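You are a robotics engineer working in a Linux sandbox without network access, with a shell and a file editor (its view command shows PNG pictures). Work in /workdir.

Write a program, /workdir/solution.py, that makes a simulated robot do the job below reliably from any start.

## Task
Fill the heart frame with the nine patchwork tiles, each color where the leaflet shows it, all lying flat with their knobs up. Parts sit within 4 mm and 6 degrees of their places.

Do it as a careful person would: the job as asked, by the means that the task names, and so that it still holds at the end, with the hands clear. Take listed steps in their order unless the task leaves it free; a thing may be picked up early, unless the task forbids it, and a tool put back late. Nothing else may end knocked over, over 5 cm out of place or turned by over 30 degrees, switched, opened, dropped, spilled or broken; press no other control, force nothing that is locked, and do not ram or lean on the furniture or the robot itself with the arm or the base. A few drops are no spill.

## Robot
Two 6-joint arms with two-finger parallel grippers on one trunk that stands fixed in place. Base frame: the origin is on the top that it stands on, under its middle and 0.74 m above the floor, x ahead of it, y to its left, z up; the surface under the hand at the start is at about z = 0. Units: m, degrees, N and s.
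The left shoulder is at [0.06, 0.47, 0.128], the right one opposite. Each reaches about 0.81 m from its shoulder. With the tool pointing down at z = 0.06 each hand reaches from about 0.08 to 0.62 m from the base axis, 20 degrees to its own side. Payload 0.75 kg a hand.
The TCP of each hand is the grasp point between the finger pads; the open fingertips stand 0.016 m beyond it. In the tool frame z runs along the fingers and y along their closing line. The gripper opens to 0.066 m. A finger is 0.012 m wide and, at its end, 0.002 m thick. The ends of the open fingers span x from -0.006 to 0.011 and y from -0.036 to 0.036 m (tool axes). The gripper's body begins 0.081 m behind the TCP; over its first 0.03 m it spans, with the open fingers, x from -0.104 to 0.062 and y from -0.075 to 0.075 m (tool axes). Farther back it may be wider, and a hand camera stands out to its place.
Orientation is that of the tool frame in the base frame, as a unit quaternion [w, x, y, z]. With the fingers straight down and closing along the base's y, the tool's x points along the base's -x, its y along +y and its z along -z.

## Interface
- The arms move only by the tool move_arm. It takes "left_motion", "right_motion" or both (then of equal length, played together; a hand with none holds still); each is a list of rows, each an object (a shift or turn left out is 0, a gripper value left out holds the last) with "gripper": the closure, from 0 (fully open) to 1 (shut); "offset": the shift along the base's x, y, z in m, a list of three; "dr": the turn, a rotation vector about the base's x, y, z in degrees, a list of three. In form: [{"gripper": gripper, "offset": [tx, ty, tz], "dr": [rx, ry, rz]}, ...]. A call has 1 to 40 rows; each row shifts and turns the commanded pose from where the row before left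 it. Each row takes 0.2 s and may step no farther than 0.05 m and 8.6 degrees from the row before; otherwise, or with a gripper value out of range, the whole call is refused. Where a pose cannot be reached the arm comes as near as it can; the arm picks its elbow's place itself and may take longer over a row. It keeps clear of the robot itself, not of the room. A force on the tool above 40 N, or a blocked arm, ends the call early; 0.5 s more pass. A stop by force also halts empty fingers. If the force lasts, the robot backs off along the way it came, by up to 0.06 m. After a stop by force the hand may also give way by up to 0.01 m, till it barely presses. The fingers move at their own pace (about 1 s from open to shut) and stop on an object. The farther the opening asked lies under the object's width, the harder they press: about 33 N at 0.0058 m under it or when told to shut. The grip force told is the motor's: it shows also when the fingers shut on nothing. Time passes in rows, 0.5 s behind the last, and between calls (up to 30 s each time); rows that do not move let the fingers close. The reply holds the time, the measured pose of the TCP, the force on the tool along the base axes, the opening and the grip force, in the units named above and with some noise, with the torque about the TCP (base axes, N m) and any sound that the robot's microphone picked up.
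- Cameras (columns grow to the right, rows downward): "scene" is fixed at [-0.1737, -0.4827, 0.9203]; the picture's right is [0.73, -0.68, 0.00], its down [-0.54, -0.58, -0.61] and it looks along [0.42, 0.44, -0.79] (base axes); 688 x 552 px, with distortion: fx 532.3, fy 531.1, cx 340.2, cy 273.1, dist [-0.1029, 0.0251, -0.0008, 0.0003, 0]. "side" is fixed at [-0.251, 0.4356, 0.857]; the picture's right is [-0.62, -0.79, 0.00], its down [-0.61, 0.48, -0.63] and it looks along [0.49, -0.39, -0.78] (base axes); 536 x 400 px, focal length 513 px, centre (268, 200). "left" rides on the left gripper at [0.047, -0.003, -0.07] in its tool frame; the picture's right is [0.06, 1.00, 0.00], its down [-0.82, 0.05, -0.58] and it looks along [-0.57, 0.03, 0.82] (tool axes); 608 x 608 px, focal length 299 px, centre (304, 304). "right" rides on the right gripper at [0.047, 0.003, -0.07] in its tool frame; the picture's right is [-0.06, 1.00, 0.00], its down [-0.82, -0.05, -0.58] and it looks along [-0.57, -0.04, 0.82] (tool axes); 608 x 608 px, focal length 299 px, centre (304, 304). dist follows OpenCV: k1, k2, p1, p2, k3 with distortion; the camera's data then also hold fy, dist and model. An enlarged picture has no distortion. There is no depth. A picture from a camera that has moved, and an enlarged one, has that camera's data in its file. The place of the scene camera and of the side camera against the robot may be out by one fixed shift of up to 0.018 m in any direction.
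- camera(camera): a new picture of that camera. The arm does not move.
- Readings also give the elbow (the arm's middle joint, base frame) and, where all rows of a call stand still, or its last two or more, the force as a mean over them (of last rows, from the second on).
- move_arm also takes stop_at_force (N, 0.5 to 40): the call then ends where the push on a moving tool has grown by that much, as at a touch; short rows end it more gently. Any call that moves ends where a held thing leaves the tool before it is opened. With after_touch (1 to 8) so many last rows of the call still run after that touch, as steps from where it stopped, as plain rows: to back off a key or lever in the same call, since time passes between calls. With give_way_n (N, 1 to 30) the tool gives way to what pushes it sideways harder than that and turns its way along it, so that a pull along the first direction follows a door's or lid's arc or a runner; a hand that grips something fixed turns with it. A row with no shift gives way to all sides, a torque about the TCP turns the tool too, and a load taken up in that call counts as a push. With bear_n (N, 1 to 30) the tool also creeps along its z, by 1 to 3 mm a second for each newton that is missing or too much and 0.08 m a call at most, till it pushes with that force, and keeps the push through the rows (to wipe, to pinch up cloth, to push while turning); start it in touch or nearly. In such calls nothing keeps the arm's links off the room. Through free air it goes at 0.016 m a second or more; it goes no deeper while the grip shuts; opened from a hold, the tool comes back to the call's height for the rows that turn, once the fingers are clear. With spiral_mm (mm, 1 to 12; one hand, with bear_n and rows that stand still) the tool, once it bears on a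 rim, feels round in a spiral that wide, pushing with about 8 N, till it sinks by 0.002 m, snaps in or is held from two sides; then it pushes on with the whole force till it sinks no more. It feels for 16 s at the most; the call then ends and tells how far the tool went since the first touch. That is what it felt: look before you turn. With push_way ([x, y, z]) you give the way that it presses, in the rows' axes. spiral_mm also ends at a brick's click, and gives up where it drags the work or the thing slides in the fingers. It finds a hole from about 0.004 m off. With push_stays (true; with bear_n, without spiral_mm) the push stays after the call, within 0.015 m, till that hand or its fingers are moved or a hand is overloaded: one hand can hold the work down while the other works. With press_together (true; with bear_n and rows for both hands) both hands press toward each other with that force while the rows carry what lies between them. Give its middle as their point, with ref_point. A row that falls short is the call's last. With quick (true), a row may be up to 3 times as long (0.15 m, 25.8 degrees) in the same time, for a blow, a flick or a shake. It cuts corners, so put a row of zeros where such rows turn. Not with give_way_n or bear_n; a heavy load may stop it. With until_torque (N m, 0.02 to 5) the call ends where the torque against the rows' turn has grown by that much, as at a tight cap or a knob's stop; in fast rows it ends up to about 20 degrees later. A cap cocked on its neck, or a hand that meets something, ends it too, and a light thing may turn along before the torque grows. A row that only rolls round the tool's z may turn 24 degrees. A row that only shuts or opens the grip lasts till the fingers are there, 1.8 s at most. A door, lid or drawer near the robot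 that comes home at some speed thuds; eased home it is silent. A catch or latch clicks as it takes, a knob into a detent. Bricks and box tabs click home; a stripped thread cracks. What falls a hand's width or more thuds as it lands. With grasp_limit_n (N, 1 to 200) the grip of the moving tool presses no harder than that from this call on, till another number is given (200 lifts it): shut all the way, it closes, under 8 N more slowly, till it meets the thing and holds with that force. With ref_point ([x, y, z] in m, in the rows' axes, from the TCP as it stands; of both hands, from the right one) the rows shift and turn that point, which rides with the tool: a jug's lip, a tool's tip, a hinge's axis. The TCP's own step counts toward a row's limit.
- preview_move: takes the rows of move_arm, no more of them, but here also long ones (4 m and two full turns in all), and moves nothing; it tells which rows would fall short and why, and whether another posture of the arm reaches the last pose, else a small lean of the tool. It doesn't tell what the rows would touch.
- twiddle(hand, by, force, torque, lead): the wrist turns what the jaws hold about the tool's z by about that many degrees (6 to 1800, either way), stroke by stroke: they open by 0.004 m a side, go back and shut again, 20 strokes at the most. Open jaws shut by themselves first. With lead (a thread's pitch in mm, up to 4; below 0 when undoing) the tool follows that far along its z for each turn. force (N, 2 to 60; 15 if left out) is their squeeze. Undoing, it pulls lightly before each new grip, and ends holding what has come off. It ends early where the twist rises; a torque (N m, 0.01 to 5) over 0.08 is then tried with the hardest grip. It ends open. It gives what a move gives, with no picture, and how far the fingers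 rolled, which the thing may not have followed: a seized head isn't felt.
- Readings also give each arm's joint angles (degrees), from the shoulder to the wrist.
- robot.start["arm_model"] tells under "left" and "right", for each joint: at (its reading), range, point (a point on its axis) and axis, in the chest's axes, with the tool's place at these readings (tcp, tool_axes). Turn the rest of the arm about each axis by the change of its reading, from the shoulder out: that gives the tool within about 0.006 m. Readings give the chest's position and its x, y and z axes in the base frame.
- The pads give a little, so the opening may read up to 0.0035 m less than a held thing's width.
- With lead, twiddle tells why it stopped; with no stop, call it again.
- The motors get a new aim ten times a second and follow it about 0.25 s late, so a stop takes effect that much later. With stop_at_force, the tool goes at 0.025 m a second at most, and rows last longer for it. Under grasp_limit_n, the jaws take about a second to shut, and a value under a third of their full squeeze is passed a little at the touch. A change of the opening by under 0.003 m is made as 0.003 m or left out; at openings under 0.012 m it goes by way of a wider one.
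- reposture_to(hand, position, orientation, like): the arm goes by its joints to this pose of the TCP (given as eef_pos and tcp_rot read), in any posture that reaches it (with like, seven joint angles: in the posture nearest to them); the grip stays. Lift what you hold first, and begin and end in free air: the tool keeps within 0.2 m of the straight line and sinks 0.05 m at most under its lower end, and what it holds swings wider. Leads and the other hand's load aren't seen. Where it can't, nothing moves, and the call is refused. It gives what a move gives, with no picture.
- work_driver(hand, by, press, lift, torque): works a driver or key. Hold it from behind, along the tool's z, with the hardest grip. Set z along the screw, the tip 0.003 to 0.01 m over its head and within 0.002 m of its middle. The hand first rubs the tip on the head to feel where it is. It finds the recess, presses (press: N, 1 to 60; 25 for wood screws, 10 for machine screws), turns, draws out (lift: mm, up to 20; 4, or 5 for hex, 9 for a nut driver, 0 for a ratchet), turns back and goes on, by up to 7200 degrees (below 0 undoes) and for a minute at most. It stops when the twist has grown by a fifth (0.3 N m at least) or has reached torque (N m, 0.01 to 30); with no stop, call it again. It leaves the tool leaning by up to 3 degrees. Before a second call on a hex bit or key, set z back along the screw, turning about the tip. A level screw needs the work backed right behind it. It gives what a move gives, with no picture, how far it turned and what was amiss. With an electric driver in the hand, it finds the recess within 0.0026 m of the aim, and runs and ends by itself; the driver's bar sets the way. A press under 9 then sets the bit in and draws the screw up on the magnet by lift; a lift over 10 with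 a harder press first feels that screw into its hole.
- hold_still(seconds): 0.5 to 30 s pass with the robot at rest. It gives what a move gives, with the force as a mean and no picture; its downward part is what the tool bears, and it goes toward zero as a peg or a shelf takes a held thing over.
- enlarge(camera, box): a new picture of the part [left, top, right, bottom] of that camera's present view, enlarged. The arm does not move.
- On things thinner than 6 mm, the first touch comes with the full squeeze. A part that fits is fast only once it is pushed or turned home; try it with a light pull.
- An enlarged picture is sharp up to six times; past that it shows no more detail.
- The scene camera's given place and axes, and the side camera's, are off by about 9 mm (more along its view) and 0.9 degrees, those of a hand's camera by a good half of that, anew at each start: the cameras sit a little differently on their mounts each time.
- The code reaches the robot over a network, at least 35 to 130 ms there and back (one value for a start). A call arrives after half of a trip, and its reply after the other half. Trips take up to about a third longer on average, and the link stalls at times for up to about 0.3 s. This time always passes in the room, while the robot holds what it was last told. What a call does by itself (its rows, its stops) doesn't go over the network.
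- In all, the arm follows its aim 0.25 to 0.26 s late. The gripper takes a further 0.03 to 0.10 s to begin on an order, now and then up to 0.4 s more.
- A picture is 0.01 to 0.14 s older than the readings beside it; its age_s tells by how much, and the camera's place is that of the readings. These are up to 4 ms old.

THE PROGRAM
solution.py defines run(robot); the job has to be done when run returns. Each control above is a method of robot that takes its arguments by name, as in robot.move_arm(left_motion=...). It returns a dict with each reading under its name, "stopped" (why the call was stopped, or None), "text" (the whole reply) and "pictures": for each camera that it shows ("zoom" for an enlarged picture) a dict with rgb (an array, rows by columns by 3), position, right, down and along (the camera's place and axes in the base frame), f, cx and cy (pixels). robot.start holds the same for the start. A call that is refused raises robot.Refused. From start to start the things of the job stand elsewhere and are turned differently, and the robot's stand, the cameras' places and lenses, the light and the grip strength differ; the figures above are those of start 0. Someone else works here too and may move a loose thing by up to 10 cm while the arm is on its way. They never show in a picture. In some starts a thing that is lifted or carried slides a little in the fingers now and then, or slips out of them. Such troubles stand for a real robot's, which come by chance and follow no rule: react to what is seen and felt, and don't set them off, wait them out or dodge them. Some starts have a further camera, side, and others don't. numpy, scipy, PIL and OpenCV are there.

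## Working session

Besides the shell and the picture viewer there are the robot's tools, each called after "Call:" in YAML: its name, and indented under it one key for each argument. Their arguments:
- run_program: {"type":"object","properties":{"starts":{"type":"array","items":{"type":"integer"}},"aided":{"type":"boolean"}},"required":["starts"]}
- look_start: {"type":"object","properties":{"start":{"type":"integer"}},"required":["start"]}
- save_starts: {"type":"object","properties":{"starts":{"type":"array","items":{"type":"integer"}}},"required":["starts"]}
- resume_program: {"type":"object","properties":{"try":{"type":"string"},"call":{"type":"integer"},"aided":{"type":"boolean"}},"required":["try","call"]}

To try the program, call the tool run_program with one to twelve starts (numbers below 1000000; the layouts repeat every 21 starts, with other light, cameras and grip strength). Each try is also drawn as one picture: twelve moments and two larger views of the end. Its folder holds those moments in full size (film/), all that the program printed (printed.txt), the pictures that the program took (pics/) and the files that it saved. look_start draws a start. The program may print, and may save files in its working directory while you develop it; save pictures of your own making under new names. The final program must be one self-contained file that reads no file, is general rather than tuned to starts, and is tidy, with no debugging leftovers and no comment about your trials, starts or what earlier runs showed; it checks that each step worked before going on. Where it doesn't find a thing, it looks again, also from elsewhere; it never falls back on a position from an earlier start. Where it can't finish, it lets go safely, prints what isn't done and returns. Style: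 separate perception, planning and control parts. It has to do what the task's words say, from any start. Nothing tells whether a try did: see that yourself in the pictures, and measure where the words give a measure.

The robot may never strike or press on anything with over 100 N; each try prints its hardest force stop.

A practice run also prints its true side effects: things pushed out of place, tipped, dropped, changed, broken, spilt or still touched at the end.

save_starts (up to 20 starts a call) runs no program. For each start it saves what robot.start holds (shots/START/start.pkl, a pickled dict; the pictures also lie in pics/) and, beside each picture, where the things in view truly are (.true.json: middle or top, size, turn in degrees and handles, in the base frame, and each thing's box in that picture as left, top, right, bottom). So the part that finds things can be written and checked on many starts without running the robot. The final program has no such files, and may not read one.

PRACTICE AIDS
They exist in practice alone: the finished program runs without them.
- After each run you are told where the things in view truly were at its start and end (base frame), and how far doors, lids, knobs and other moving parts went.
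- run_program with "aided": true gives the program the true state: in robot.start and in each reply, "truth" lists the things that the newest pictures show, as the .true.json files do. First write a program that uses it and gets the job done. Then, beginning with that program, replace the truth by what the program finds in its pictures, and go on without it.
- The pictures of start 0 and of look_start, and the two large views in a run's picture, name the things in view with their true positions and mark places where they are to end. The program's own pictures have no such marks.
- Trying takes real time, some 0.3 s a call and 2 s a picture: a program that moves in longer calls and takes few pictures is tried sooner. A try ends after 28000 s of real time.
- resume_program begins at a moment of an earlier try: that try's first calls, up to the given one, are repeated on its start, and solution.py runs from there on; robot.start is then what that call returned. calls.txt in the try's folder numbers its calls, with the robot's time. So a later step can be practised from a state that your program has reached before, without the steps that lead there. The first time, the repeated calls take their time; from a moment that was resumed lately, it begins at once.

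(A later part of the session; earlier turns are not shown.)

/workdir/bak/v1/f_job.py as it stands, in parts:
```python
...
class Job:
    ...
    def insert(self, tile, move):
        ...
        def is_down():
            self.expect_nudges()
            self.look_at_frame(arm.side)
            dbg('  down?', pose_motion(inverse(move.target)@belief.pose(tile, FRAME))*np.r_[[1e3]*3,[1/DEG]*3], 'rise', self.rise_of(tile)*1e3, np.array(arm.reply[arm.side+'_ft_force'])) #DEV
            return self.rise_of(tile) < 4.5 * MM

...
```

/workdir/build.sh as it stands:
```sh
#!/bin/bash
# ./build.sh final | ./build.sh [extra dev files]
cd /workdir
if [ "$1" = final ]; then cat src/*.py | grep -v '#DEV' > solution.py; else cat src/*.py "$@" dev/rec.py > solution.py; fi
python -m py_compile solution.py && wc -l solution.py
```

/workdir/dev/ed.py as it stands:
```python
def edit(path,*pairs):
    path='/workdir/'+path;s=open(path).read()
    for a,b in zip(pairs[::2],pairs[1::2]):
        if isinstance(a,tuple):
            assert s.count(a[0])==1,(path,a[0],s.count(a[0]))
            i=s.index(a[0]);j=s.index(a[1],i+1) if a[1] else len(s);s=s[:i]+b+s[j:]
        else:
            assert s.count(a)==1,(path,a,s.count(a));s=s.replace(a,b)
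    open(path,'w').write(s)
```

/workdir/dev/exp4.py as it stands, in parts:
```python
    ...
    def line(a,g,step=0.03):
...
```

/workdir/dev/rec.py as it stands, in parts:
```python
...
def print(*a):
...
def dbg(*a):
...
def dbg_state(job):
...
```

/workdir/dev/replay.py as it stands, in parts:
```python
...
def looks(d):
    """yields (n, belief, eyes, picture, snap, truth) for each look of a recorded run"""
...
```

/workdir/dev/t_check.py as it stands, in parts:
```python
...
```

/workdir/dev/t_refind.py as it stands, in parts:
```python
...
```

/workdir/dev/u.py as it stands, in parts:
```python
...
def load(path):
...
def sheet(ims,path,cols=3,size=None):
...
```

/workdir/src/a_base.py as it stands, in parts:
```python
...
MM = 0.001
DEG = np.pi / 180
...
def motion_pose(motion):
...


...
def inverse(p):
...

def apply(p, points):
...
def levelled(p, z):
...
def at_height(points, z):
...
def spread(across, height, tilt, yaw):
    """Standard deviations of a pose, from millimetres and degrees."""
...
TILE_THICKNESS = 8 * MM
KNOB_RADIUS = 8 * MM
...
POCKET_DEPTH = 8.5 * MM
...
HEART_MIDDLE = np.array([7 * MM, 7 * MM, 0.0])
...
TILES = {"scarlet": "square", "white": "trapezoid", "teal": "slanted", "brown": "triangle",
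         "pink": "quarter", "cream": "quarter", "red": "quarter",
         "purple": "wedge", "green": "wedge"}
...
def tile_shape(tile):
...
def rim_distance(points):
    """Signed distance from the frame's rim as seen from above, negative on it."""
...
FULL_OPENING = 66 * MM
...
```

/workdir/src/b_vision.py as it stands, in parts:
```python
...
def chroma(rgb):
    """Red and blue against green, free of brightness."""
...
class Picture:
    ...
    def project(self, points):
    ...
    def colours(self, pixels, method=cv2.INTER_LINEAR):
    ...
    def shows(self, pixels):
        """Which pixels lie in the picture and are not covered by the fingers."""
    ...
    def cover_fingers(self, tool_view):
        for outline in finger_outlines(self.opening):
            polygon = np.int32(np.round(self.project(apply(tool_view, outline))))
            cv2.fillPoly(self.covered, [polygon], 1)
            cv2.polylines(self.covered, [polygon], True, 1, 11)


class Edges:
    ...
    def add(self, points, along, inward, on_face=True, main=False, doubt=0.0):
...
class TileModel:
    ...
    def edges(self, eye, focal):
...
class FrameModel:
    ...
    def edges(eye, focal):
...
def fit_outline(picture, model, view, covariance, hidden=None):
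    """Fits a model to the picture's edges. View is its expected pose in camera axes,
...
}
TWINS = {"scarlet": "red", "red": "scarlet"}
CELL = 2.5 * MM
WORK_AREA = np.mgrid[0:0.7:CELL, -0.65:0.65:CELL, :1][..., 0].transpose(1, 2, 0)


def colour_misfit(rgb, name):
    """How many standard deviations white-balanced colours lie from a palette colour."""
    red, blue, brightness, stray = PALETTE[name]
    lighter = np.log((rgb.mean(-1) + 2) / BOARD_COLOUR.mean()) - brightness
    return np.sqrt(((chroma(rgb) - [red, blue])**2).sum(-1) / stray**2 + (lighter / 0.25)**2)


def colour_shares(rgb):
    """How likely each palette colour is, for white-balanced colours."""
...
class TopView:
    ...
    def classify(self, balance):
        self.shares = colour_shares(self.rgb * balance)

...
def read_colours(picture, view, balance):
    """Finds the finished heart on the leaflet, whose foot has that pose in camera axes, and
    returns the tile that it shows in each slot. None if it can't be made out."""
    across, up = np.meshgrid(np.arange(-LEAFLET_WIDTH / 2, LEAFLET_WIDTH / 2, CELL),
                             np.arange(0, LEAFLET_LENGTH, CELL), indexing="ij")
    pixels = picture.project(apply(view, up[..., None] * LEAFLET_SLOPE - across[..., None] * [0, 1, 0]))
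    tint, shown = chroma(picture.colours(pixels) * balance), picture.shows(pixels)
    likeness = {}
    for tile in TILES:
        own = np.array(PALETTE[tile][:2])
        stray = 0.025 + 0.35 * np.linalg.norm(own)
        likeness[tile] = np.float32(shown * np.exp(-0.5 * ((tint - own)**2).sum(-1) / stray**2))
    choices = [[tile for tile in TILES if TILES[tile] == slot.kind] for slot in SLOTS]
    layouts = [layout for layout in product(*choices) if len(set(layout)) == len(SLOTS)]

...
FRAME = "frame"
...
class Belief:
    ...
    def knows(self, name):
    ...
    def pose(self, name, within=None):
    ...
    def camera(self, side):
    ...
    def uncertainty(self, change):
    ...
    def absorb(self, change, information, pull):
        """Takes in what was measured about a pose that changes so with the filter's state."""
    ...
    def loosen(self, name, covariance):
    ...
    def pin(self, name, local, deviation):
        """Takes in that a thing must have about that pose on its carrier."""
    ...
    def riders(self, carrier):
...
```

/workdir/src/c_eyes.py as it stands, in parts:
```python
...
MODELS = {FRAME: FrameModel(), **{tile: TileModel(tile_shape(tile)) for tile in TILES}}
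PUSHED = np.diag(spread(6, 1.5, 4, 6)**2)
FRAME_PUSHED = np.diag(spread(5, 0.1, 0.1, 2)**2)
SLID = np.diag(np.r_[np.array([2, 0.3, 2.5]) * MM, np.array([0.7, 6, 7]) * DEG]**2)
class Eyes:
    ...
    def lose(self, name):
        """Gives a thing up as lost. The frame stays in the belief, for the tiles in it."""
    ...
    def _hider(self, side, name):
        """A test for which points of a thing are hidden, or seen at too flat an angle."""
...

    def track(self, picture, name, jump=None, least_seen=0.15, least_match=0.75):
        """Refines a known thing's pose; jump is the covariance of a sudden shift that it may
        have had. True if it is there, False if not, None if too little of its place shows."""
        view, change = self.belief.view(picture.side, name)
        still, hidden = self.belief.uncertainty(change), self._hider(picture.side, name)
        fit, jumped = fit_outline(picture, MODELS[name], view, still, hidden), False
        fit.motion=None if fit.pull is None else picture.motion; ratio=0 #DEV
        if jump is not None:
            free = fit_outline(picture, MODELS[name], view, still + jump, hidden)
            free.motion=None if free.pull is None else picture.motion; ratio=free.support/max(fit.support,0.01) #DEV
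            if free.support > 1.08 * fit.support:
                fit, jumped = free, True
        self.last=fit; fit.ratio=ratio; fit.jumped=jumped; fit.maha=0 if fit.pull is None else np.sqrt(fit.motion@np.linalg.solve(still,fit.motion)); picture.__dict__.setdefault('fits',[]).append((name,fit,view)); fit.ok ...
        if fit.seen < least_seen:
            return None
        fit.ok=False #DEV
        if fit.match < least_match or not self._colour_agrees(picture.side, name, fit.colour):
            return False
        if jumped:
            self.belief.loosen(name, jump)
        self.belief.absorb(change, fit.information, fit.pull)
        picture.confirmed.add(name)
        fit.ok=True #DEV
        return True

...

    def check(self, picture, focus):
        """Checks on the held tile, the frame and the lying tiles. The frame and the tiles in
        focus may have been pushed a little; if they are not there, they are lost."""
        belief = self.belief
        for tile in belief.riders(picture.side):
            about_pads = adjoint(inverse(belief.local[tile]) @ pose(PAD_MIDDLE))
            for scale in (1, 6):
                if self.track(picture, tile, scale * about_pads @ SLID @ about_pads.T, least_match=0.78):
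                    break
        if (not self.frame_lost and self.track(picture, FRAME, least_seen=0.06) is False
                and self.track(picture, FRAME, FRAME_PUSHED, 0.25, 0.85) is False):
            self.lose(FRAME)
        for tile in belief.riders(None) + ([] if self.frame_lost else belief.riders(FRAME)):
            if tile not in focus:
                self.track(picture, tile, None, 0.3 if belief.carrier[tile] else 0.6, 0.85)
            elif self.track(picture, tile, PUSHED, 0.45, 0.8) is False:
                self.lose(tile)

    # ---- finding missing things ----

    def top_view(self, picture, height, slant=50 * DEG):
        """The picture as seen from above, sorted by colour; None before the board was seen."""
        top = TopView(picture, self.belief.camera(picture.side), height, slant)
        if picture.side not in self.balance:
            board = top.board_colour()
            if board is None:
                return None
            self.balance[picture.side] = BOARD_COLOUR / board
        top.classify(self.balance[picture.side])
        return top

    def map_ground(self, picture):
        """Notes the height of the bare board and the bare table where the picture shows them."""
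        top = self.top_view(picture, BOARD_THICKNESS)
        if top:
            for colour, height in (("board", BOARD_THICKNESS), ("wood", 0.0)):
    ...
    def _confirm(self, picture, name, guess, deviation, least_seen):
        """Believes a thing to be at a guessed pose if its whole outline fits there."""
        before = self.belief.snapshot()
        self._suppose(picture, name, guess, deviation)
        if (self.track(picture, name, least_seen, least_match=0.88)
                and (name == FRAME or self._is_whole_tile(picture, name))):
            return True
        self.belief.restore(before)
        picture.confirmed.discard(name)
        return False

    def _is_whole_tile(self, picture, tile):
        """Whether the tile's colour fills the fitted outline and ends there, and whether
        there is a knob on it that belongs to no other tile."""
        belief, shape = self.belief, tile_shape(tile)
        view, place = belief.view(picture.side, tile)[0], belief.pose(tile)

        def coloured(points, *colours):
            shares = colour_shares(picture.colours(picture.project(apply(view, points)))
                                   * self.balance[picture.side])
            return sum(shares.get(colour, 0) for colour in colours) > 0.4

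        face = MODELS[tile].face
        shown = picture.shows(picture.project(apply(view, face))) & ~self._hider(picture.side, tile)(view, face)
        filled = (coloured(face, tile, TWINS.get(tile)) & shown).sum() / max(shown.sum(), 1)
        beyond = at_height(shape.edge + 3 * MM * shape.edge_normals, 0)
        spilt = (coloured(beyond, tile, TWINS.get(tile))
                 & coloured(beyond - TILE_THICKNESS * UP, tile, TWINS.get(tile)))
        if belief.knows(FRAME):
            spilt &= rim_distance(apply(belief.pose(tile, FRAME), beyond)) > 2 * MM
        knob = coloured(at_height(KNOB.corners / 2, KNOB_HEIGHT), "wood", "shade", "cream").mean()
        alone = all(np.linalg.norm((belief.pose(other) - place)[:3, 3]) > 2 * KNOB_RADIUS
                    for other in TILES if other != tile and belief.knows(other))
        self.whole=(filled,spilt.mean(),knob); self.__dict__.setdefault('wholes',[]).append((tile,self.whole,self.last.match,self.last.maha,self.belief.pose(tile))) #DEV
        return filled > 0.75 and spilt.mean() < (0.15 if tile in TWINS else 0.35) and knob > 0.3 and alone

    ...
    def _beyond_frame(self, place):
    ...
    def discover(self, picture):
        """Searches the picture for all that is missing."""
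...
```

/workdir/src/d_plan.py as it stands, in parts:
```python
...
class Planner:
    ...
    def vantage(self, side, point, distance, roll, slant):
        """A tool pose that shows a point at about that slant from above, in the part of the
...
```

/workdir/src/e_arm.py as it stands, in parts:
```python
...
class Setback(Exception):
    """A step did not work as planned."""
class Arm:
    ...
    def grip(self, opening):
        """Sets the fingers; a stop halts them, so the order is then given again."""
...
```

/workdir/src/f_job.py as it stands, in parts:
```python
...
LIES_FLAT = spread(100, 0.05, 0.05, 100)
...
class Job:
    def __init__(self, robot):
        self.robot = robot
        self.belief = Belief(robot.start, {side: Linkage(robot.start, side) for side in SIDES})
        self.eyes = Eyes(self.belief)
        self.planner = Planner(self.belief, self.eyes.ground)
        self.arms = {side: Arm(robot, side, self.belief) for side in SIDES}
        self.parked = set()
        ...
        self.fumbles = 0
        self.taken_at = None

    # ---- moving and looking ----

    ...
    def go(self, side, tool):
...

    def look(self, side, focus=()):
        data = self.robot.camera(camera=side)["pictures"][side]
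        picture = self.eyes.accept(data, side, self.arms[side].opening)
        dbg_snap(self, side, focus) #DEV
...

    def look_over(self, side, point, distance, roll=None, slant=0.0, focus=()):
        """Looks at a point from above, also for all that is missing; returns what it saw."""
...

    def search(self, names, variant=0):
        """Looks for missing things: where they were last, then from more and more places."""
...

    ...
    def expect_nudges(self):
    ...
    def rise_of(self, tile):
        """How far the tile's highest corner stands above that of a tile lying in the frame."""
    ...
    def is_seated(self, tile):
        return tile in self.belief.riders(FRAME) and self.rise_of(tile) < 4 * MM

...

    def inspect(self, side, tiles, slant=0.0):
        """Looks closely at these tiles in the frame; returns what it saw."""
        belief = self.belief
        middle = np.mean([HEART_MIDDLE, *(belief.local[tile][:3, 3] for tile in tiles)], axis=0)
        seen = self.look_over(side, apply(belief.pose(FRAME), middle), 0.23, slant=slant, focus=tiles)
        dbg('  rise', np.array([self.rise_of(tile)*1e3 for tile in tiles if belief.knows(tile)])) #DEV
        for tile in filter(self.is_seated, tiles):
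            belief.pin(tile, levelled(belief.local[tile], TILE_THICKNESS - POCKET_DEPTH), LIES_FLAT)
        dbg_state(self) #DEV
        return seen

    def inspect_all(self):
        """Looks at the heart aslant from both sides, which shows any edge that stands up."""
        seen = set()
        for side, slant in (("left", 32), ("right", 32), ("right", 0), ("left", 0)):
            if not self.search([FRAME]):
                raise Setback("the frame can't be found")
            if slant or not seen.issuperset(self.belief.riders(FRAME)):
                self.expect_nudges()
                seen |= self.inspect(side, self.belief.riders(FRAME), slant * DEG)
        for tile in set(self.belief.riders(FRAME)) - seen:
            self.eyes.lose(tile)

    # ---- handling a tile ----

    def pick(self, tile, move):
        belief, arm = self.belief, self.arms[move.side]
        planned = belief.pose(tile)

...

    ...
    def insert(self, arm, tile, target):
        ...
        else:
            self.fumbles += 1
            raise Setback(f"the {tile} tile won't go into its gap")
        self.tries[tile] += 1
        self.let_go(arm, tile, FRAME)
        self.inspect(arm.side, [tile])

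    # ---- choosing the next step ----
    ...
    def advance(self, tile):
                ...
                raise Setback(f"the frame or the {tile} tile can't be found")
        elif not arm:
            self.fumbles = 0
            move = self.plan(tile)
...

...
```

View /workdir/tmp/a.png

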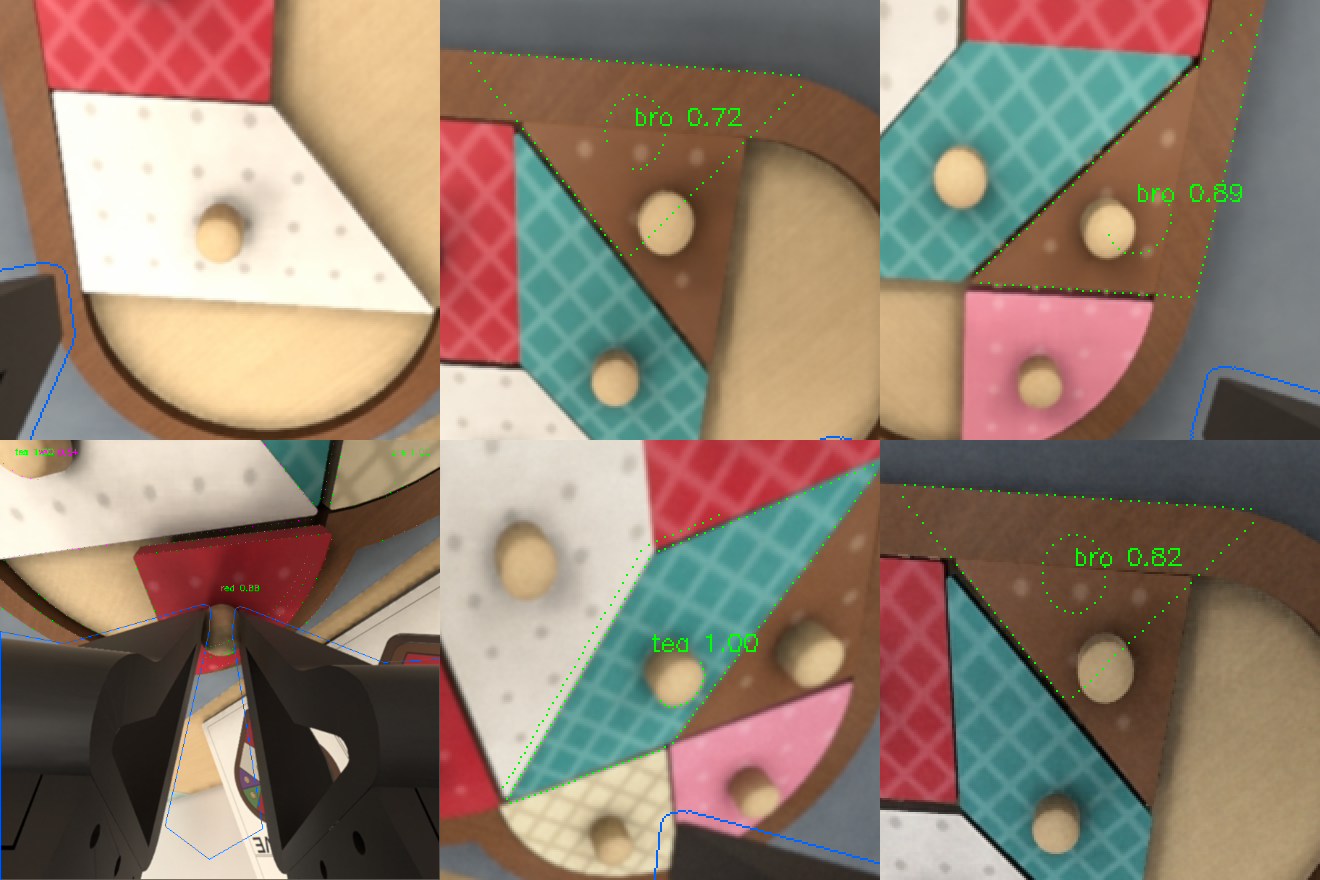

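```bash
cd /workdir/dev && python - <<'E'
from ed import edit
edit('src/b_vision.py',
'''TWINS = {"scarlet": "red", "red": "scarlet"}
''','''TWINS = {"scarlet": "red", "red": "scarlet"}
RIM_COLOUR = "brown"
KNOB_COLOURS = ("wood", "shade", "cream")
''',
'''def colour_misfit(''','''def balanced(rgb, balance):
    """White-balanced colours; an overexposed channel counts as the brightest."""
    result = rgb * balance
    return np.where(rgb > 248, result.max(-1, keepdims=True), result)


def colour_misfit(''',
'colour_shares(self.rgb * balance)','colour_shares(balanced(self.rgb, balance))',
'chroma(picture.colours(pixels) * balance)','chroma(balanced(picture.colours(pixels), balance))')
edit('src/c_eyes.py',
('PUSHED = np.diag(spread(6, 1.5','SLID ='),'''PUSHED = np.diag(spread(5, 0.05, 0.05, 4)**2)
TIPPED = np.diag(spread(6, 2, 4, 6)**2)
''',
('    def track(','    def check('),'''    def track(self, picture, name, least_seen, least_match, jumps=()):
        """Refines a known thing's pose; jumps are the covariances of ever larger sudden shifts
        that it may have had. True if it is there, False if not, None if too little shows."""
        view, change = self.belief.view(picture.side, name)
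        still, hidden = self.belief.uncertainty(change), self._hider(picture.side, name)
        fit, jumped = fit_outline(picture, MODELS[name], view, still, hidden), np.zeros((6, 6))
        fit.motion=None if fit.pull is None else picture.motion; ratio=0 #DEV
        for jump in jumps:
            free = fit_outline(picture, MODELS[name], view, still + jump, hidden)
            free.motion=None if free.pull is None else picture.motion; ratio=max(ratio,free.support/max(fit.support,0.01)) #DEV
            if free.support > 1.08 * fit.support:
                fit, jumped = free, jump
        self.last=fit; fit.ratio=ratio; fit.jumped=jumped.any(); fit.maha=0 if fit.pull is None else np.sqrt(fit.motion@np.linalg.solve(still,fit.motion)); picture.__dict__.setdefault('fits',[]).append((name,fit,view)); fit.ok=None #DEV
        if fit.seen < least_seen:
            return None
        fit.ok=False #DEV
        if name == RIM_COLOUR and self._beyond_frame(self.belief.pose(name)) < 0:
            least_match *= 0.75
        if fit.match < least_match or not self._colour_agrees(picture.side, name, fit.colour):
            return False
        self.belief.loosen(name, jumped)
        self.belief.absorb(change, fit.information, fit.pull)
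        picture.confirmed.add(name)
        fit.ok=True #DEV
        return True

    def _colour_agrees(self, side, name, colour):
        return (name == FRAME or side not in self.balance
                or colour_misfit(balanced(colour, self.balance[side]), name) < 5)

''',
('            for scale in (1, 6):','    # ---- finding'),'''            slid = about_pads @ SLID @ about_pads.T
            self.track(picture, tile, 0.15, 0.78, (slid, 6 * slid))
        if (not self.frame_lost and self.track(picture, FRAME, 0.06, 0.75) is False
                and self.track(picture, FRAME, 0.25, 0.85, (PUSHED,)) is False):
            self.lose(FRAME)
        for tile in belief.riders(None) + ([] if self.frame_lost else belief.riders(FRAME)):
            if tile not in focus:
                self.track(picture, tile, 0.3 if belief.carrier[tile] else 0.6, 0.85)
            elif self.track(picture, tile, 0.45, 0.8, (PUSHED, TIPPED)) is False:
                self.lose(tile)

''',
'''        top.classify(self.balance[picture.side])
''','''        top.classify(self.balance[picture.side])
        if not self.frame_lost:
            into = inverse(self.belief.pose(FRAME))
            points, eye = apply(into, top.points), (into @ self.belief.camera(picture.side))[:3, 3]
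            at_rim = points + (eye - points) * points[..., 2:] / (points[..., 2:] - eye[2])
            top.shares[RIM_COLOUR][rim_distance(at_rim) < MM] *= 0.4
''',
'least_seen, least_match=0.88)','least_seen, 0.88)',
'''            shares = colour_shares(picture.colours(picture.project(apply(view, points)))
                                   * self.balance[picture.side])
''','''            rgb = picture.colours(picture.project(apply(view, points)))
            shares = colour_shares(balanced(rgb, self.balance[picture.side]))
''',
'KNOB_HEIGHT), "wood", "shade", "cream")','KNOB_HEIGHT), *KNOB_COLOURS)',
'(0.15 if tile in TWINS else 0.35) and knob > 0.3','(0.2 if tile in TWINS else 0.35) and knob > 0.7')
E
cat t_survey.py;  (python t_check.py 011_start4 011_start19 > ../tmp/o1 2>&1 &  python t_refind.py 011_start8 011_start4 011_start18 011_start10 010_start6 > ../tmp/o2 2>&1; wait); cat ../tmp/o1 ../tmp/o2
```

```text
from lib import *
import collections
COL=collections.defaultdict(list)
starts=[int(a) for a in sys.argv[1:]] or (1,2,3,4,6,8,10,11,12,13,15,18)
for s in starts:
    L=loadrec(f'../runs/006_start{s}');st=unpack(L[0][2]);t0=time.time()
    B=Belief(st,{k:Linkage(st,k) for k in SIDES});E=Eyes(B);things=[t for n,k,r in L for t in r.get('truth',[])]
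    pics=[];line=[]
    for n,k,r in L:
        if n!='camera': continue
        side=k['camera'];p=E.accept(unpack(r)['pictures'][side],side,0.066);pics.append(p);msg='' if E.last.match>0.9 and E.last.seen>0.7 else 'FING%.2f/%.2f '%(E.last.match,E.last.seen)
        for name in [FRAME,*TILES]:
            if B.knows(name):
                ok=E.track(p,name,0.4)
                if ok is False: msg+='!%s(%.2f) '%(name,E.last.match)
                if ok and E.last.maha>4: msg+='%s:m%.1f '%(name,E.last.maha)
        if not B.knows(FRAME) and E.find_frame(p): msg+='+frame '
        msg+=' '.join('+'+t[:3] for t in E.find_tiles(p,[t for t in TILES if not B.knows(t)]))
        line.append(msg)
    lay=E.read_leaflet(p);sc=sorted([max(v) for v in p.lay.values()])[-2:];t=[t for t in things if 'leaf' in t['name']][0];g=B.pose(LEAFLET)
    line.append('%s %.2f %.2f %s %.1f'%(list(lay)==DEFAULT,*sc,np.round(apply(g,np.array([.095,0,0]))[:2]-t['centre'][:2],3)*1e3,yaw_of(g)/DEG-90-t['yaw']))
    print(s,'|'.join(line),'MISSING',[t for t in [FRAME,*TILES] if not B.knows(t)],'%.0fs'%(time.time()-t0))
    errs=np.array([truth_err(n,B.pose(n),things) for n in B.local if n!=LEAFLET]);print('   mean',errs.mean(0),'max',abs(errs).max(0))
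    for t,w,m,ma,T in E.wholes:
        e=truth_err(t,T,things);good=np.hypot(*e[:2])<35
        if not good or w[0]<.9 or w[1]>.1 or w[2]<.8: print('     ',t,good,np.array(w),'%.2f %.1f'%(m,ma))
    if len(starts)==1:
        sheet([overlay(p) for p in pics[:3]+pics[4:7]],'../tmp/a.png')
        for k in SIDES: print(B.errors[k][6:18]/DEG)
np.set_printoptions(precision=3)
for k,v in COL.items(): print(k,len(v),np.median(v,0),np.std(v,0))
_start4 390 ['rise teal 4.2'] 
start19 18 ['scarlet'] !sca:87/31/30
start19 250 ['nothing'] !fra:16/41/2 !whi:50/31/0 !tea:33/77/3 !cre:40/42/0
start19 356 ['rise teal 4.7'] 
_start8 339 .. err teal 7 miss pink [array([1. , 0. , 0.7])] ['0.90/1.00', '0.90/1.00']..
_start8 370 .... err red 7..
_start4 109 . err teal 4
_start4 322 .. err red 6 err purple 6
_start6 199 .. err brown 4.
_start6 227 ... err red 4
_start6 257 ... err brown 8..
```

```bash
cd /workdir/dev && rm -f ../tmp/a.png && cat > q.py <<'E'
from replay import *
ims=[]
for d,n in (('011_start4',390),('011_start19',356)):
  for r,make in looks(d):
    if r['n']!=n: continue
    B,E,p,tr=make();E.track(p,FRAME,.1,.7);t='teal'
    view,change=B.view(p.side,t);still=B.uncertainty(change);h=E._hider(p.side,t);print(np.sqrt(np.diag(still))*np.r_[[1e3]*3,[1/DEG]*3])
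    for j in (0,PUSHED,TIPPED):
        f=fit_outline(p,MODELS[t],view,still+j,h);print(f.seen,f.match,f.support,p.motion*np.r_[[1e3]*3,[1/DEG]*3])
        if j is PUSHED: continue
        now=view@motion_pose(p.motion);e=MODELS[t].edges(inverse(now)[:3,3],p.focal);c=p.project(view[:3,3]).astype(int)-80
        im=cv2.resize(np.uint8(p.rgb.clip(0,255))[c[1]:c[1]+160,c[0]:c[0]+160],None,fx=3,fy=3,interpolation=cv2.INTER_CUBIC)
        for u in (p.project(apply(now,e.points[~h(now,e.points)]))-c+.5)*3: cv2.circle(im,(int(u[0]),int(u[1])),1,(255,255,0),-1)
        ims.append(im)
sheet(ims,'../tmp/a.png',2)
E
python q.py
```

```text
[0.6  0.69 0.17 0.14 0.16 0.47]
1.0 0.9015151515151515 0.7243462210178957 [ 0.67  0.07  0.05 -0.03 -0.05  0.1 ]
1.0 0.9090909090909091 0.7311003533622258 [ 0.78  0.11  0.04 -0.01 -0.05  0.14]
1.0 1.0 0.7916793873139207 [-0.07  0.07  1.2  -2.37  1.23 -1.14]
[1.46 1.44 0.24 0.16 0.15 1.43]
0.7348484848484849 1.0 0.7493080118417278 [ 0.19 -0.17  0.02  0.   -0.01 -0.14]Traceback (most recent call last):
  File "/workdir/dev/q.py", line 12, in <module>
    im=cv2.resize(np.uint8(p.rgb.clip(0,255))[c[1]:c[1]+160,c[0]:c[0]+160],None,fx=3,fy=3,interpolation=cv2.INTER_CUBIC)
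cv2.error: OpenCV(4.12.0) /io/opencv/modules/imgproc/src/resize.cpp:4208: error: (-215:Assertion failed) !ssize.empty() in function 'resize'
```

View /workdir/tmp/a.png

```text
The path /workdir/tmp/a.png does not exist. Please provide a valid path.
```

```bash
cd /workdir/dev && sed -i 's/astype(int)-80$/astype(int).clip(120,488)-120/; s/+160/+240/g; s/,(.011_start19.,356)):/,):/' q.py && python q.py >/dev/null
```

```text
(no output)
```

View /workdir/tmp/a.png

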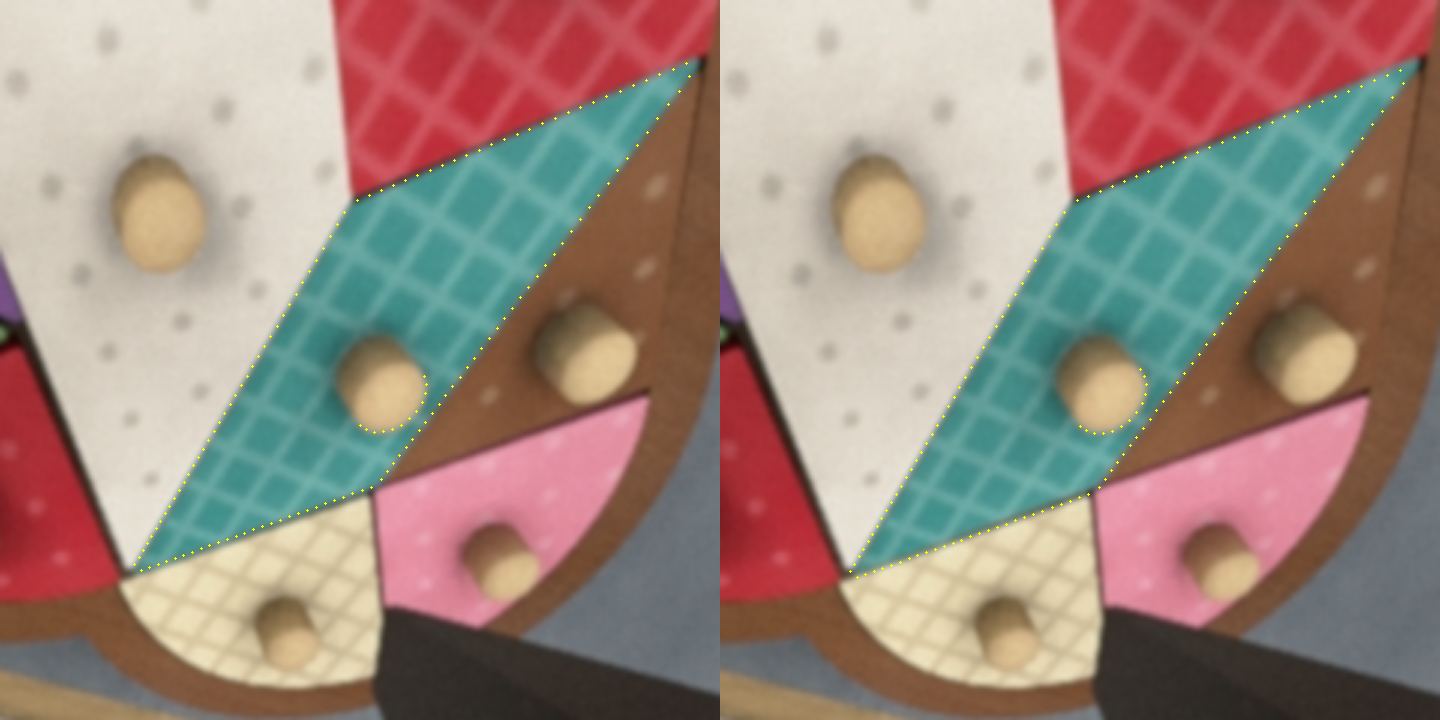

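```bash
cd /workdir && grep -n -i "enlarge\|zoom" dev/*.py | cut -c1-200 | head; cd dev; python - <<'E'
from u import *
for f in glob.glob('../runs/00[2-5]*/log.pkl'):
    try: st,log=load(f)
    except Exception as e: continue
    P=[e for e in log if e['kind']=='pic']
    for a,b in zip(P,P[1:]):
        if b['pic']['f']>320 and a['pic']['f']<320:
            for e in (a,b): print(f,{k:v for k,v in e.items() if k not in('pic','reply','r')} if len(str(e.keys()))<0 else '',{k:(v.shape if k in('rgb','jpg') else v) for k,v in e['pic'].items()})
            break
E
```

```text
dev/kin0.py:61:        r=s.robot.camera(camera=s.side) if box is None else s.robot.enlarge(camera=s.side,box=box)
../runs/004_start0/log.pkl  {'position': array([0.26, 0.37, 0.3 ]), 'right': array([0.28, 0.96, 0.01]), 'down': array([ 0.92, -0.28,  0.26]), 'along': array([ 0.25, -0.06, -0.97]), 'f': 298.6, 'cx': 304.0, 'cy': 304.0, 'age_s': 0.038, 'jpg': (170115,), 'rgb': (608, 608, 3)}
../runs/004_start0/log.pkl  {'position': array([0.26, 0.37, 0.3 ]), 'right': array([0.28, 0.96, 0.01]), 'down': array([ 0.92, -0.28,  0.26]), 'along': array([ 0.25, -0.06, -0.97]), 'f': 597.1, 'cx': 608.0, 'cy': 608.0, 'age_s': 0.044, 'jpg': (146415,), 'rgb': (608, 608, 3)}
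```

```bash
cd /workdir/dev && python - <<'E'
from ed import edit
edit('src/b_vision.py','[polygon], True, 1, 11)','[polygon], True, 1, round(0.037 * self.focal))')
edit('src/c_eyes.py','knob > 0.7','knob > 0.6',
'''    # ---- finding missing things ----
''','''    def box_around(self, picture, tile):
        """A square part of the picture with the tile and its surroundings."""
        view = self.belief.view(picture.side, tile)[0]
        corners = picture.project(apply(view, at_height(tile_shape(tile).corners, 0)))
        half = min(0.5 * np.ptp(corners, axis=0).max() + 35, picture.size.min() / 2)
        middle = np.clip((corners.min(0) + corners.max(0)) / 2, half, picture.size - half)
        return [int(value) for value in (*(middle - half), *(middle + half))]

    # ---- finding missing things ----
''')
edit('src/f_job.py',
'''    def look(self, side, focus=()):
        data = self.robot.camera(camera=side)["pictures"][side]
''','''    def look(self, side, focus=(), box=None):
        data = (self.robot.enlarge(camera=side, box=box)["pictures"]["zoom"] if box
                else self.robot.camera(camera=side)["pictures"][side])
''',
('    def look_over(','    def search('),'''    def look_over(self, side, point, distance, roll, slant):
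        """Looks at a point from above, also for all that is missing. None if the arm can't."""
        tool = self.planner.vantage(side, point, distance, roll, slant)
        if tool is None:
            return None
        self.go(side, tool)
        if self.arms[side].opening < FULL_OPENING - MM:
            self.arms[side].grip(FULL_OPENING)
        picture = self.look(side)
        self.eyes.discover(picture)
        self.eyes.map_ground(picture)
        return picture

''',
'self.rise_of(tile) < 4 * MM','self.rise_of(tile) < 4.5 * MM',
('    def inspect(','    # ---- handling'),'''    def inspect(self, side, tiles, slant=0.0):
        """Looks closely at these tiles in the frame; returns those that it saw."""
        belief = self.belief
        middle = np.mean([HEART_MIDDLE, *(belief.local[tile][:3, 3] for tile in tiles)], axis=0)
        picture = self.look_over(side, apply(belief.pose(FRAME), middle), 0.23, None, slant)
        seen = [tile for tile in tiles if picture and belief.knows(tile)
                and tile in self.look(side, [tile], self.eyes.box_around(picture, tile)).confirmed]
        dbg('  rise', len(seen), np.array([self.rise_of(tile)*1e3 for tile in seen])) #DEV
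        for tile in filter(self.is_seated, seen):
            belief.pin(tile, levelled(belief.local[tile], TILE_THICKNESS - POCKET_DEPTH), LIES_FLAT)
        dbg_state(self) #DEV
        return seen

    def inspect_all(self):
        """Looks at the heart aslant from both sides, which shows any edge that stands up."""
        seen = set()
        for side, slant in (("left", 35), ("right", 35), ("right", 0), ("left", 0)):
            if not self.search([FRAME]):
                raise Setback("the frame can't be found")
            tiles = self.belief.riders(FRAME)
            if tiles and (slant or not seen.issuperset(tiles)):
                seen.update(self.inspect(side, tiles, slant * DEG))
        for tile in set(self.belief.riders(FRAME)) - seen:
            self.eyes.lose(tile)
        self.disturbed = False

''',
'''        self.taken_at = None
''','''        self.taken_at = None
        self.disturbed = False
''',
'''                self.fumbles += 1
                arm.grip(0.0)
                if arm.opening < KNOB_RADIUS / 2:
                    self.eyes.lose(tile)
                    self.expect_nudges()
''','''                self.fumbles += 1
                self.disturbed |= self.eyes.beyond_frame(arm.tool) < 0.1
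                arm.grip(0.0)
                if arm.opening < KNOB_RADIUS / 2:
                    self.eyes.lose(tile)
''',
'''        elif not arm:
''','''        elif not arm and self.disturbed:
            self.inspect_all()
        elif not arm:
''')
import re
s=open('../src/c_eyes.py').read().replace('_beyond_frame','beyond_frame');open('../src/c_eyes.py','w').write(s)
edit('dev/t_survey.py','import collections','import collections,lib;lib.dbg=lambda *a:0',
("        for name in [FRAME,*TILES]:\n            if B.knows","        line.append(msg)"),'''        was=set(B.local);lost=E.frame_lost;E.check(p,[]);msg+='LOST ' if E.frame_lost and not lost else '';E.discover(p);msg+=' '.join(t[:2] for t in set(B.local)-was)
''',"msg='' if E.last.match>0.9 and E.last.seen>0.7 else 'FING%.2f/%.2f '%(E.last.match,E.last.seen)","msg='' if side in E.seated else 'FING '",
"print('   mean',errs.mean(0),'max',abs(errs).max(0))","print('   max',abs(errs).max(0))","if not good or w[0]<.9 or w[1]>.1 or w[2]<.8","if (w[0]<.85 or w[1]>.15 or w[2]<.8) if good else w[2]>.4")
E
(python t_survey.py 1 2 3 4 6 8 > ../tmp/o1 2>&1 & python t_survey.py 10 11 12 13 15 18 > ../tmp/o2 2>&1; wait); cat ../tmp/o1 ../tmp/o2 | cut -c1-170
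```

```text
1 gr fr pi sc|pu re cr wh br|||te||||True 0.32 0.70 [ 6. -5.] 0.5 MISSING [] 12s
   max [4.26 2.1  2.33 0.48 0.88]
      red False [0.99 0.19 0.5 ] 0.92 1.1
      red False [0.99 0.2  0.65] 0.91 1.2
2 gr pi sc te|wh re|br pu cr||||fr||True 0.38 0.72 [ 3. -0.] 1.5 MISSING [] 12s
   max [4.7  4.8  3.56 1.39 6.26]
      pink True [0.96 0.   0.5 ] 0.99 1.8
      purple True [0.98 0.   0.7 ] 0.93 0.5
3 gr pi sc|pu wh re cr|br||te||fr||True 0.37 0.70 [4. 1.] -0.0 MISSING [] 12s
   max [3.55 3.43 2.87 0.56 1.77]
      red False [0.99 0.2  0.5 ] 0.91 2.6
4 pi sc te|pu cr re br||wh|gr||fr||True 0.35 0.67 [-1.  9.] -1.0 MISSING [] 12s
   max [2.5  3.57 4.36 0.79 1.8 ]
      red False [0.99 0.2  0.6 ] 0.93 1.5
      red False [0.99 0.2  0.6 ] 0.93 1.5
6 pi sc|cr wh re br||pu|gr te||fr||True 0.34 0.70 [ -2. -11.] -2.0 MISSING [] 12s
   max [8.27 9.15 4.05 2.77 1.35]
      red False [0.99 0.21 0.55] 0.91 2.6
      red False [0.99 0.21 0.6 ] 0.94 2.5
      purple True [0.98 0.   0.6 ] 0.95 1.2
      purple True [0.98 0.04 0.55] 0.94 1.0
8 gr pi sc te|pu re cr wh br|||||fr||True 0.34 0.68 [-3.  2.] 0.0 MISSING [] 11s
   max [5.98 0.93 1.26 0.61 0.93]
      red False [0.99 0.21 0.55] 0.91 0.5
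      red False [0.99 0.21 0.6 ] 0.90 0.4
10 pi sc gr|br wh pu re cr|||te||fr||True 0.35 0.68 [10. -6.] 0.5 MISSING [] 11s
   max [7.63 4.   4.45 0.81 1.85]
      white False [1. 0. 1.] 1.00 1.8
11 pi sc gr|pu re cr wh|br||te||fr||True 0.34 0.69 [-1.  7.] -0.0 MISSING [] 13s
   max [6.06 3.03 4.44 1.11 1.35]
      red False [1.   0.21 0.5 ] 0.93 1.2
      red False [1.   0.21 0.45] 0.93 0.9
12 te pi gr|pu re wh|cr||sc||fr||True 0.35 0.70 [  6. -11.] 0.0 MISSING ['brown'] 14s
   max [3.67 1.83 4.76 2.93 6.24]
      pink True [0.97 0.   0.75] 0.98 1.5
13 pi sc gr|re cr br wh||pu|te||fr||True 0.33 0.69 [ 0. -5.] -0.0 MISSING [] 11s
   max [2.71 3.65 2.41 0.53 1.14]
15 te sc gr|pu re wh|br cr||fr|pi|||True 0.34 0.72 [ 5. -2.] 0.5 MISSING [] 13s
   max [3.96 4.65 2.53 1.37 1.44]
18 pi sc gr|pu re wh|br cr||||fr||True 0.39 0.71 [ 2. -4.] 0.5 MISSING ['teal'] 12s
   max [5.56 6.07 2.91 0.81 2.89]
```

```bash
cd /workdir && sed -i 's/(0.2 if tile in TWINS/(0.15 if tile in TWINS/' src/c_eyes.py && (cd dev; python t_refind.py 011_start8 011_start4 | grep miss) ; ./build.sh
```

```text
1947 solution.py
```

Call:
run_program:
  starts: [11,12,19,15]
  aided: false

```text
start 11: the program ran to its end; ended at 690 s after 338 calls; force stops 0; side effects: none; picture: runs/012_start11/film.png
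truly, at the start (base frame, m): heart frame middle [0.205, 0.043, 0.024], turned 85.0 degrees; square tile middle [0.306, -0.211, 0.024], turned -137.0 degrees; trapezoid tile middle [0.477, 0.276, 0.024], turned -51.0 degrees; slanted tile middle [0.147, -0.243, 0.023], turned -34.0 degrees; triangle tile middle [0.427, 0.092, 0.024], turned 9.0 degrees; quarter tile middle [0.431, -0.328, 0.024], turned 18.0 degrees; quarter tile middle [0.241, 0.382, 0.024], turned 114.0 degrees; quarter tile middle [0.362, 0.326, 0.024], turned -51.0 degrees; wedge tile middle [0.249, -0.354, 0.024], turned 107.0 degrees; wedge tile middle [0.353, 0.215, 0.024], turned 14.0 degrees; patchwork project board middle [0.335, 0.012, 0.005], turned -96.0 degrees; patchwork leaflet middle [0.6, -0.017, 0.133], turned -96.0 degrees
truly, at the end (base frame, m): heart frame middle [0.205, 0.043, 0.024], turned 85.0 degrees; square tile middle [0.266, 0.037, 0.044], turned 175.0 degrees; trapezoid tile middle [0.198, 0.092, 0.044], turned 85.0 degrees; slanted tile middle [0.191, 0.019, 0.044], turned -95.0 degrees; triangle tile middle [0.209, -0.031, 0.044], turned 85.0 degrees; quarter tile middle [0.16, -0.039, 0.044], turned 86.0 degrees; quarter tile middle [0.129, 0.0, 0.043], turned 85.0 degrees; quarter tile middle [0.135, 0.097, 0.043], turned 85.0 degrees; wedge tile middle [0.149, 0.131, 0.043], turned 86.0 degrees; wedge tile middle [0.2, 0.128, 0.044], turned 85.0 degrees; patchwork project board middle [0.335, 0.012, 0.005], turned -96.0 degrees
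Setback: the teal tile is not where it was
All nine tiles are in place.
wall 706 cpu 65

start 12: the program ran to its end; ended at 964 s after 458 calls; force stops 0; side effects: none; picture: runs/012_start12/film.png
truly, at the start (base frame, m): heart frame middle [0.335, -0.027, 0.024], turned -90.0 degrees; square tile middle [0.17, -0.273, 0.022], turned 127.0 degrees; trapezoid tile middle [0.509, 0.265, 0.021], turned -82.0 degrees; slanted tile middle [0.369, -0.405, 0.024], turned 39.0 degrees; triangle tile middle [0.166, -0.102, 0.02], turned -3.0 degrees; quarter tile middle [0.513, -0.396, 0.019], turned -54.0 degrees; quarter tile middle [0.156, 0.352, 0.02], turned -92.0 degrees; quarter tile middle [0.328, 0.288, 0.024], turned -45.0 degrees; wedge tile middle [0.41, -0.226, 0.024], turned 94.0 degrees; wedge tile middle [0.332, 0.177, 0.024], turned 20.0 degrees; patchwork project board middle [0.335, -0.027, 0.005], turned -90.0 degrees; patchwork leaflet middle [0.606, -0.082, 0.133], turned -90.0 degrees
truly, at the end (base frame, m): heart frame middle [0.334, -0.027, 0.024], turned -90.0 degrees; square tile middle [0.273, -0.028, 0.044], turned 0.0 degrees; trapezoid tile middle [0.347, -0.077, 0.044], turned -90.0 degrees; slanted tile middle [0.346, -0.004, 0.044], turned -90.0 degrees; triangle tile middle [0.322, 0.046, 0.044], turned -90.0 degrees; quarter tile middle [0.372, 0.058, 0.044], turned -89.0 degrees; quarter tile middle [0.408, 0.022, 0.044], turned -90.0 degrees; quarter tile middle [0.41, -0.075, 0.044], turned -89.0 degrees; wedge tile middle [0.398, -0.11, 0.044], turned -89.0 degrees; wedge tile middle [0.348, -0.112, 0.044], turned -90.0 degrees; patchwork project board middle [0.335, -0.027, 0.005], turned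 -90.0 degrees; patchwork leaflet middle [0.606, -0.082, 0.133], turned -90.0 degrees
Setback: the cream tile doesn't sit right in the fingers
Setback: the cream tile doesn't sit right in the fingers
All nine tiles are in place.
wall 915 cpu 89

start 19: the program ran to its end; ended at 683 s after 334 calls; force stops 0; side effects: none; picture: runs/012_start19/film.png
truly, at the start (base frame, m): heart frame middle [0.331, 0.049, 0.024], turned -89.0 degrees; square tile middle [0.33, -0.176, 0.024], turned -130.0 degrees; trapezoid tile middle [0.441, 0.328, 0.024], turned -44.0 degrees; slanted tile middle [0.209, -0.27, 0.024], turned 14.0 degrees; triangle tile middle [0.224, 0.257, 0.024], turned 46.0 degrees; quarter tile middle [0.476, -0.262, 0.024], turned 103.0 degrees; quarter tile middle [0.196, 0.384, 0.024], turned 172.0 degrees; quarter tile middle [0.321, 0.364, 0.024], turned -44.0 degrees; wedge tile middle [0.432, -0.156, 0.024], turned -29.0 degrees; wedge tile middle [0.326, 0.252, 0.024], turned 21.0 degrees; patchwork project board middle [0.332, 0.049, 0.005], turned -89.0 degrees
truly, at the end (base frame, m): heart frame middle [0.331, 0.048, 0.024], turned -89.0 degrees; square tile middle [0.269, 0.047, 0.044], turned -179.0 degrees; trapezoid tile middle [0.343, 0.001, 0.044], turned -89.0 degrees; slanted tile middle [0.343, 0.074, 0.044], turned -89.0 degrees; triangle tile middle [0.319, 0.122, 0.044], turned -89.0 degrees; quarter tile middle [0.368, 0.134, 0.044], turned -90.0 degrees; quarter tile middle [0.404, 0.099, 0.044], turned -88.0 degrees; quarter tile middle [0.405, 0.002, 0.044], turned -90.0 degrees; wedge tile middle [0.395, -0.036, 0.044], turned -89.0 degrees; wedge tile middle [0.345, -0.036, 0.044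], turned -91.0 degrees; patchwork project board middle [0.332, 0.049, 0.005], turned -89.0 degrees
All nine tiles are in place.
wall 677 cpu 65

start 15: the program ran to its end; ended at 717 s after 351 calls; force stops 0; side effects: none; picture: runs/012_start15/film.png
truly, at the start (base frame, m): heart frame middle [0.328, -0.045, 0.024], turned -92.0 degrees; square tile middle [0.357, -0.253, 0.024], turned -17.0 degrees; trapezoid tile middle [0.45, 0.229, 0.024], turned -47.0 degrees; slanted tile middle [0.287, -0.441, 0.022], turned 15.0 degrees; triangle tile middle [0.182, 0.197, 0.024], turned 80.0 degrees; quarter tile middle [0.49, -0.391, 0.02], turned -31.0 degrees; quarter tile middle [0.172, 0.309, 0.021], turned 72.0 degrees; quarter tile middle [0.331, 0.27, 0.024], turned -47.0 degrees; wedge tile middle [0.194, -0.294, 0.024], turned 145.0 degrees; wedge tile middle [0.331, 0.158, 0.024], turned 18.0 degrees; patchwork project board middle [0.329, -0.045, 0.005], turned -92.0 degrees; patchwork leaflet middle [0.595, -0.053, 0.133], turned -92.0 degrees
truly, at the end (base frame, m): heart frame middle [0.328, -0.046, 0.024], turned -92.0 degrees; square tile middle [0.267, -0.044, 0.044], turned -92.0 degrees; trapezoid tile middle [0.339, -0.096, 0.044], turned -92.0 degrees; slanted tile middle [0.342, -0.023, 0.044], turned -92.0 degrees; triangle tile middle [0.318, 0.028, 0.044], turned -91.0 degrees; quarter tile middle [0.368, 0.037, 0.044], turned -91.0 degrees; quarter tile middle [0.405, 0.0, 0.044], turned -92.0 degrees; quarter tile middle [0.401, -0.096, 0.044], turned -92.0 degrees; wedge tile middle [0.388, -0.133, 0.044], turned -92.0 degrees; wedge tile middle [0.338, -0.131, 0.044], turned -92.0 degrees;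 patchwork project board middle [0.329, -0.045, 0.005], turned -92.0 degrees
All nine tiles are in place.
wall 725 cpu 69
```

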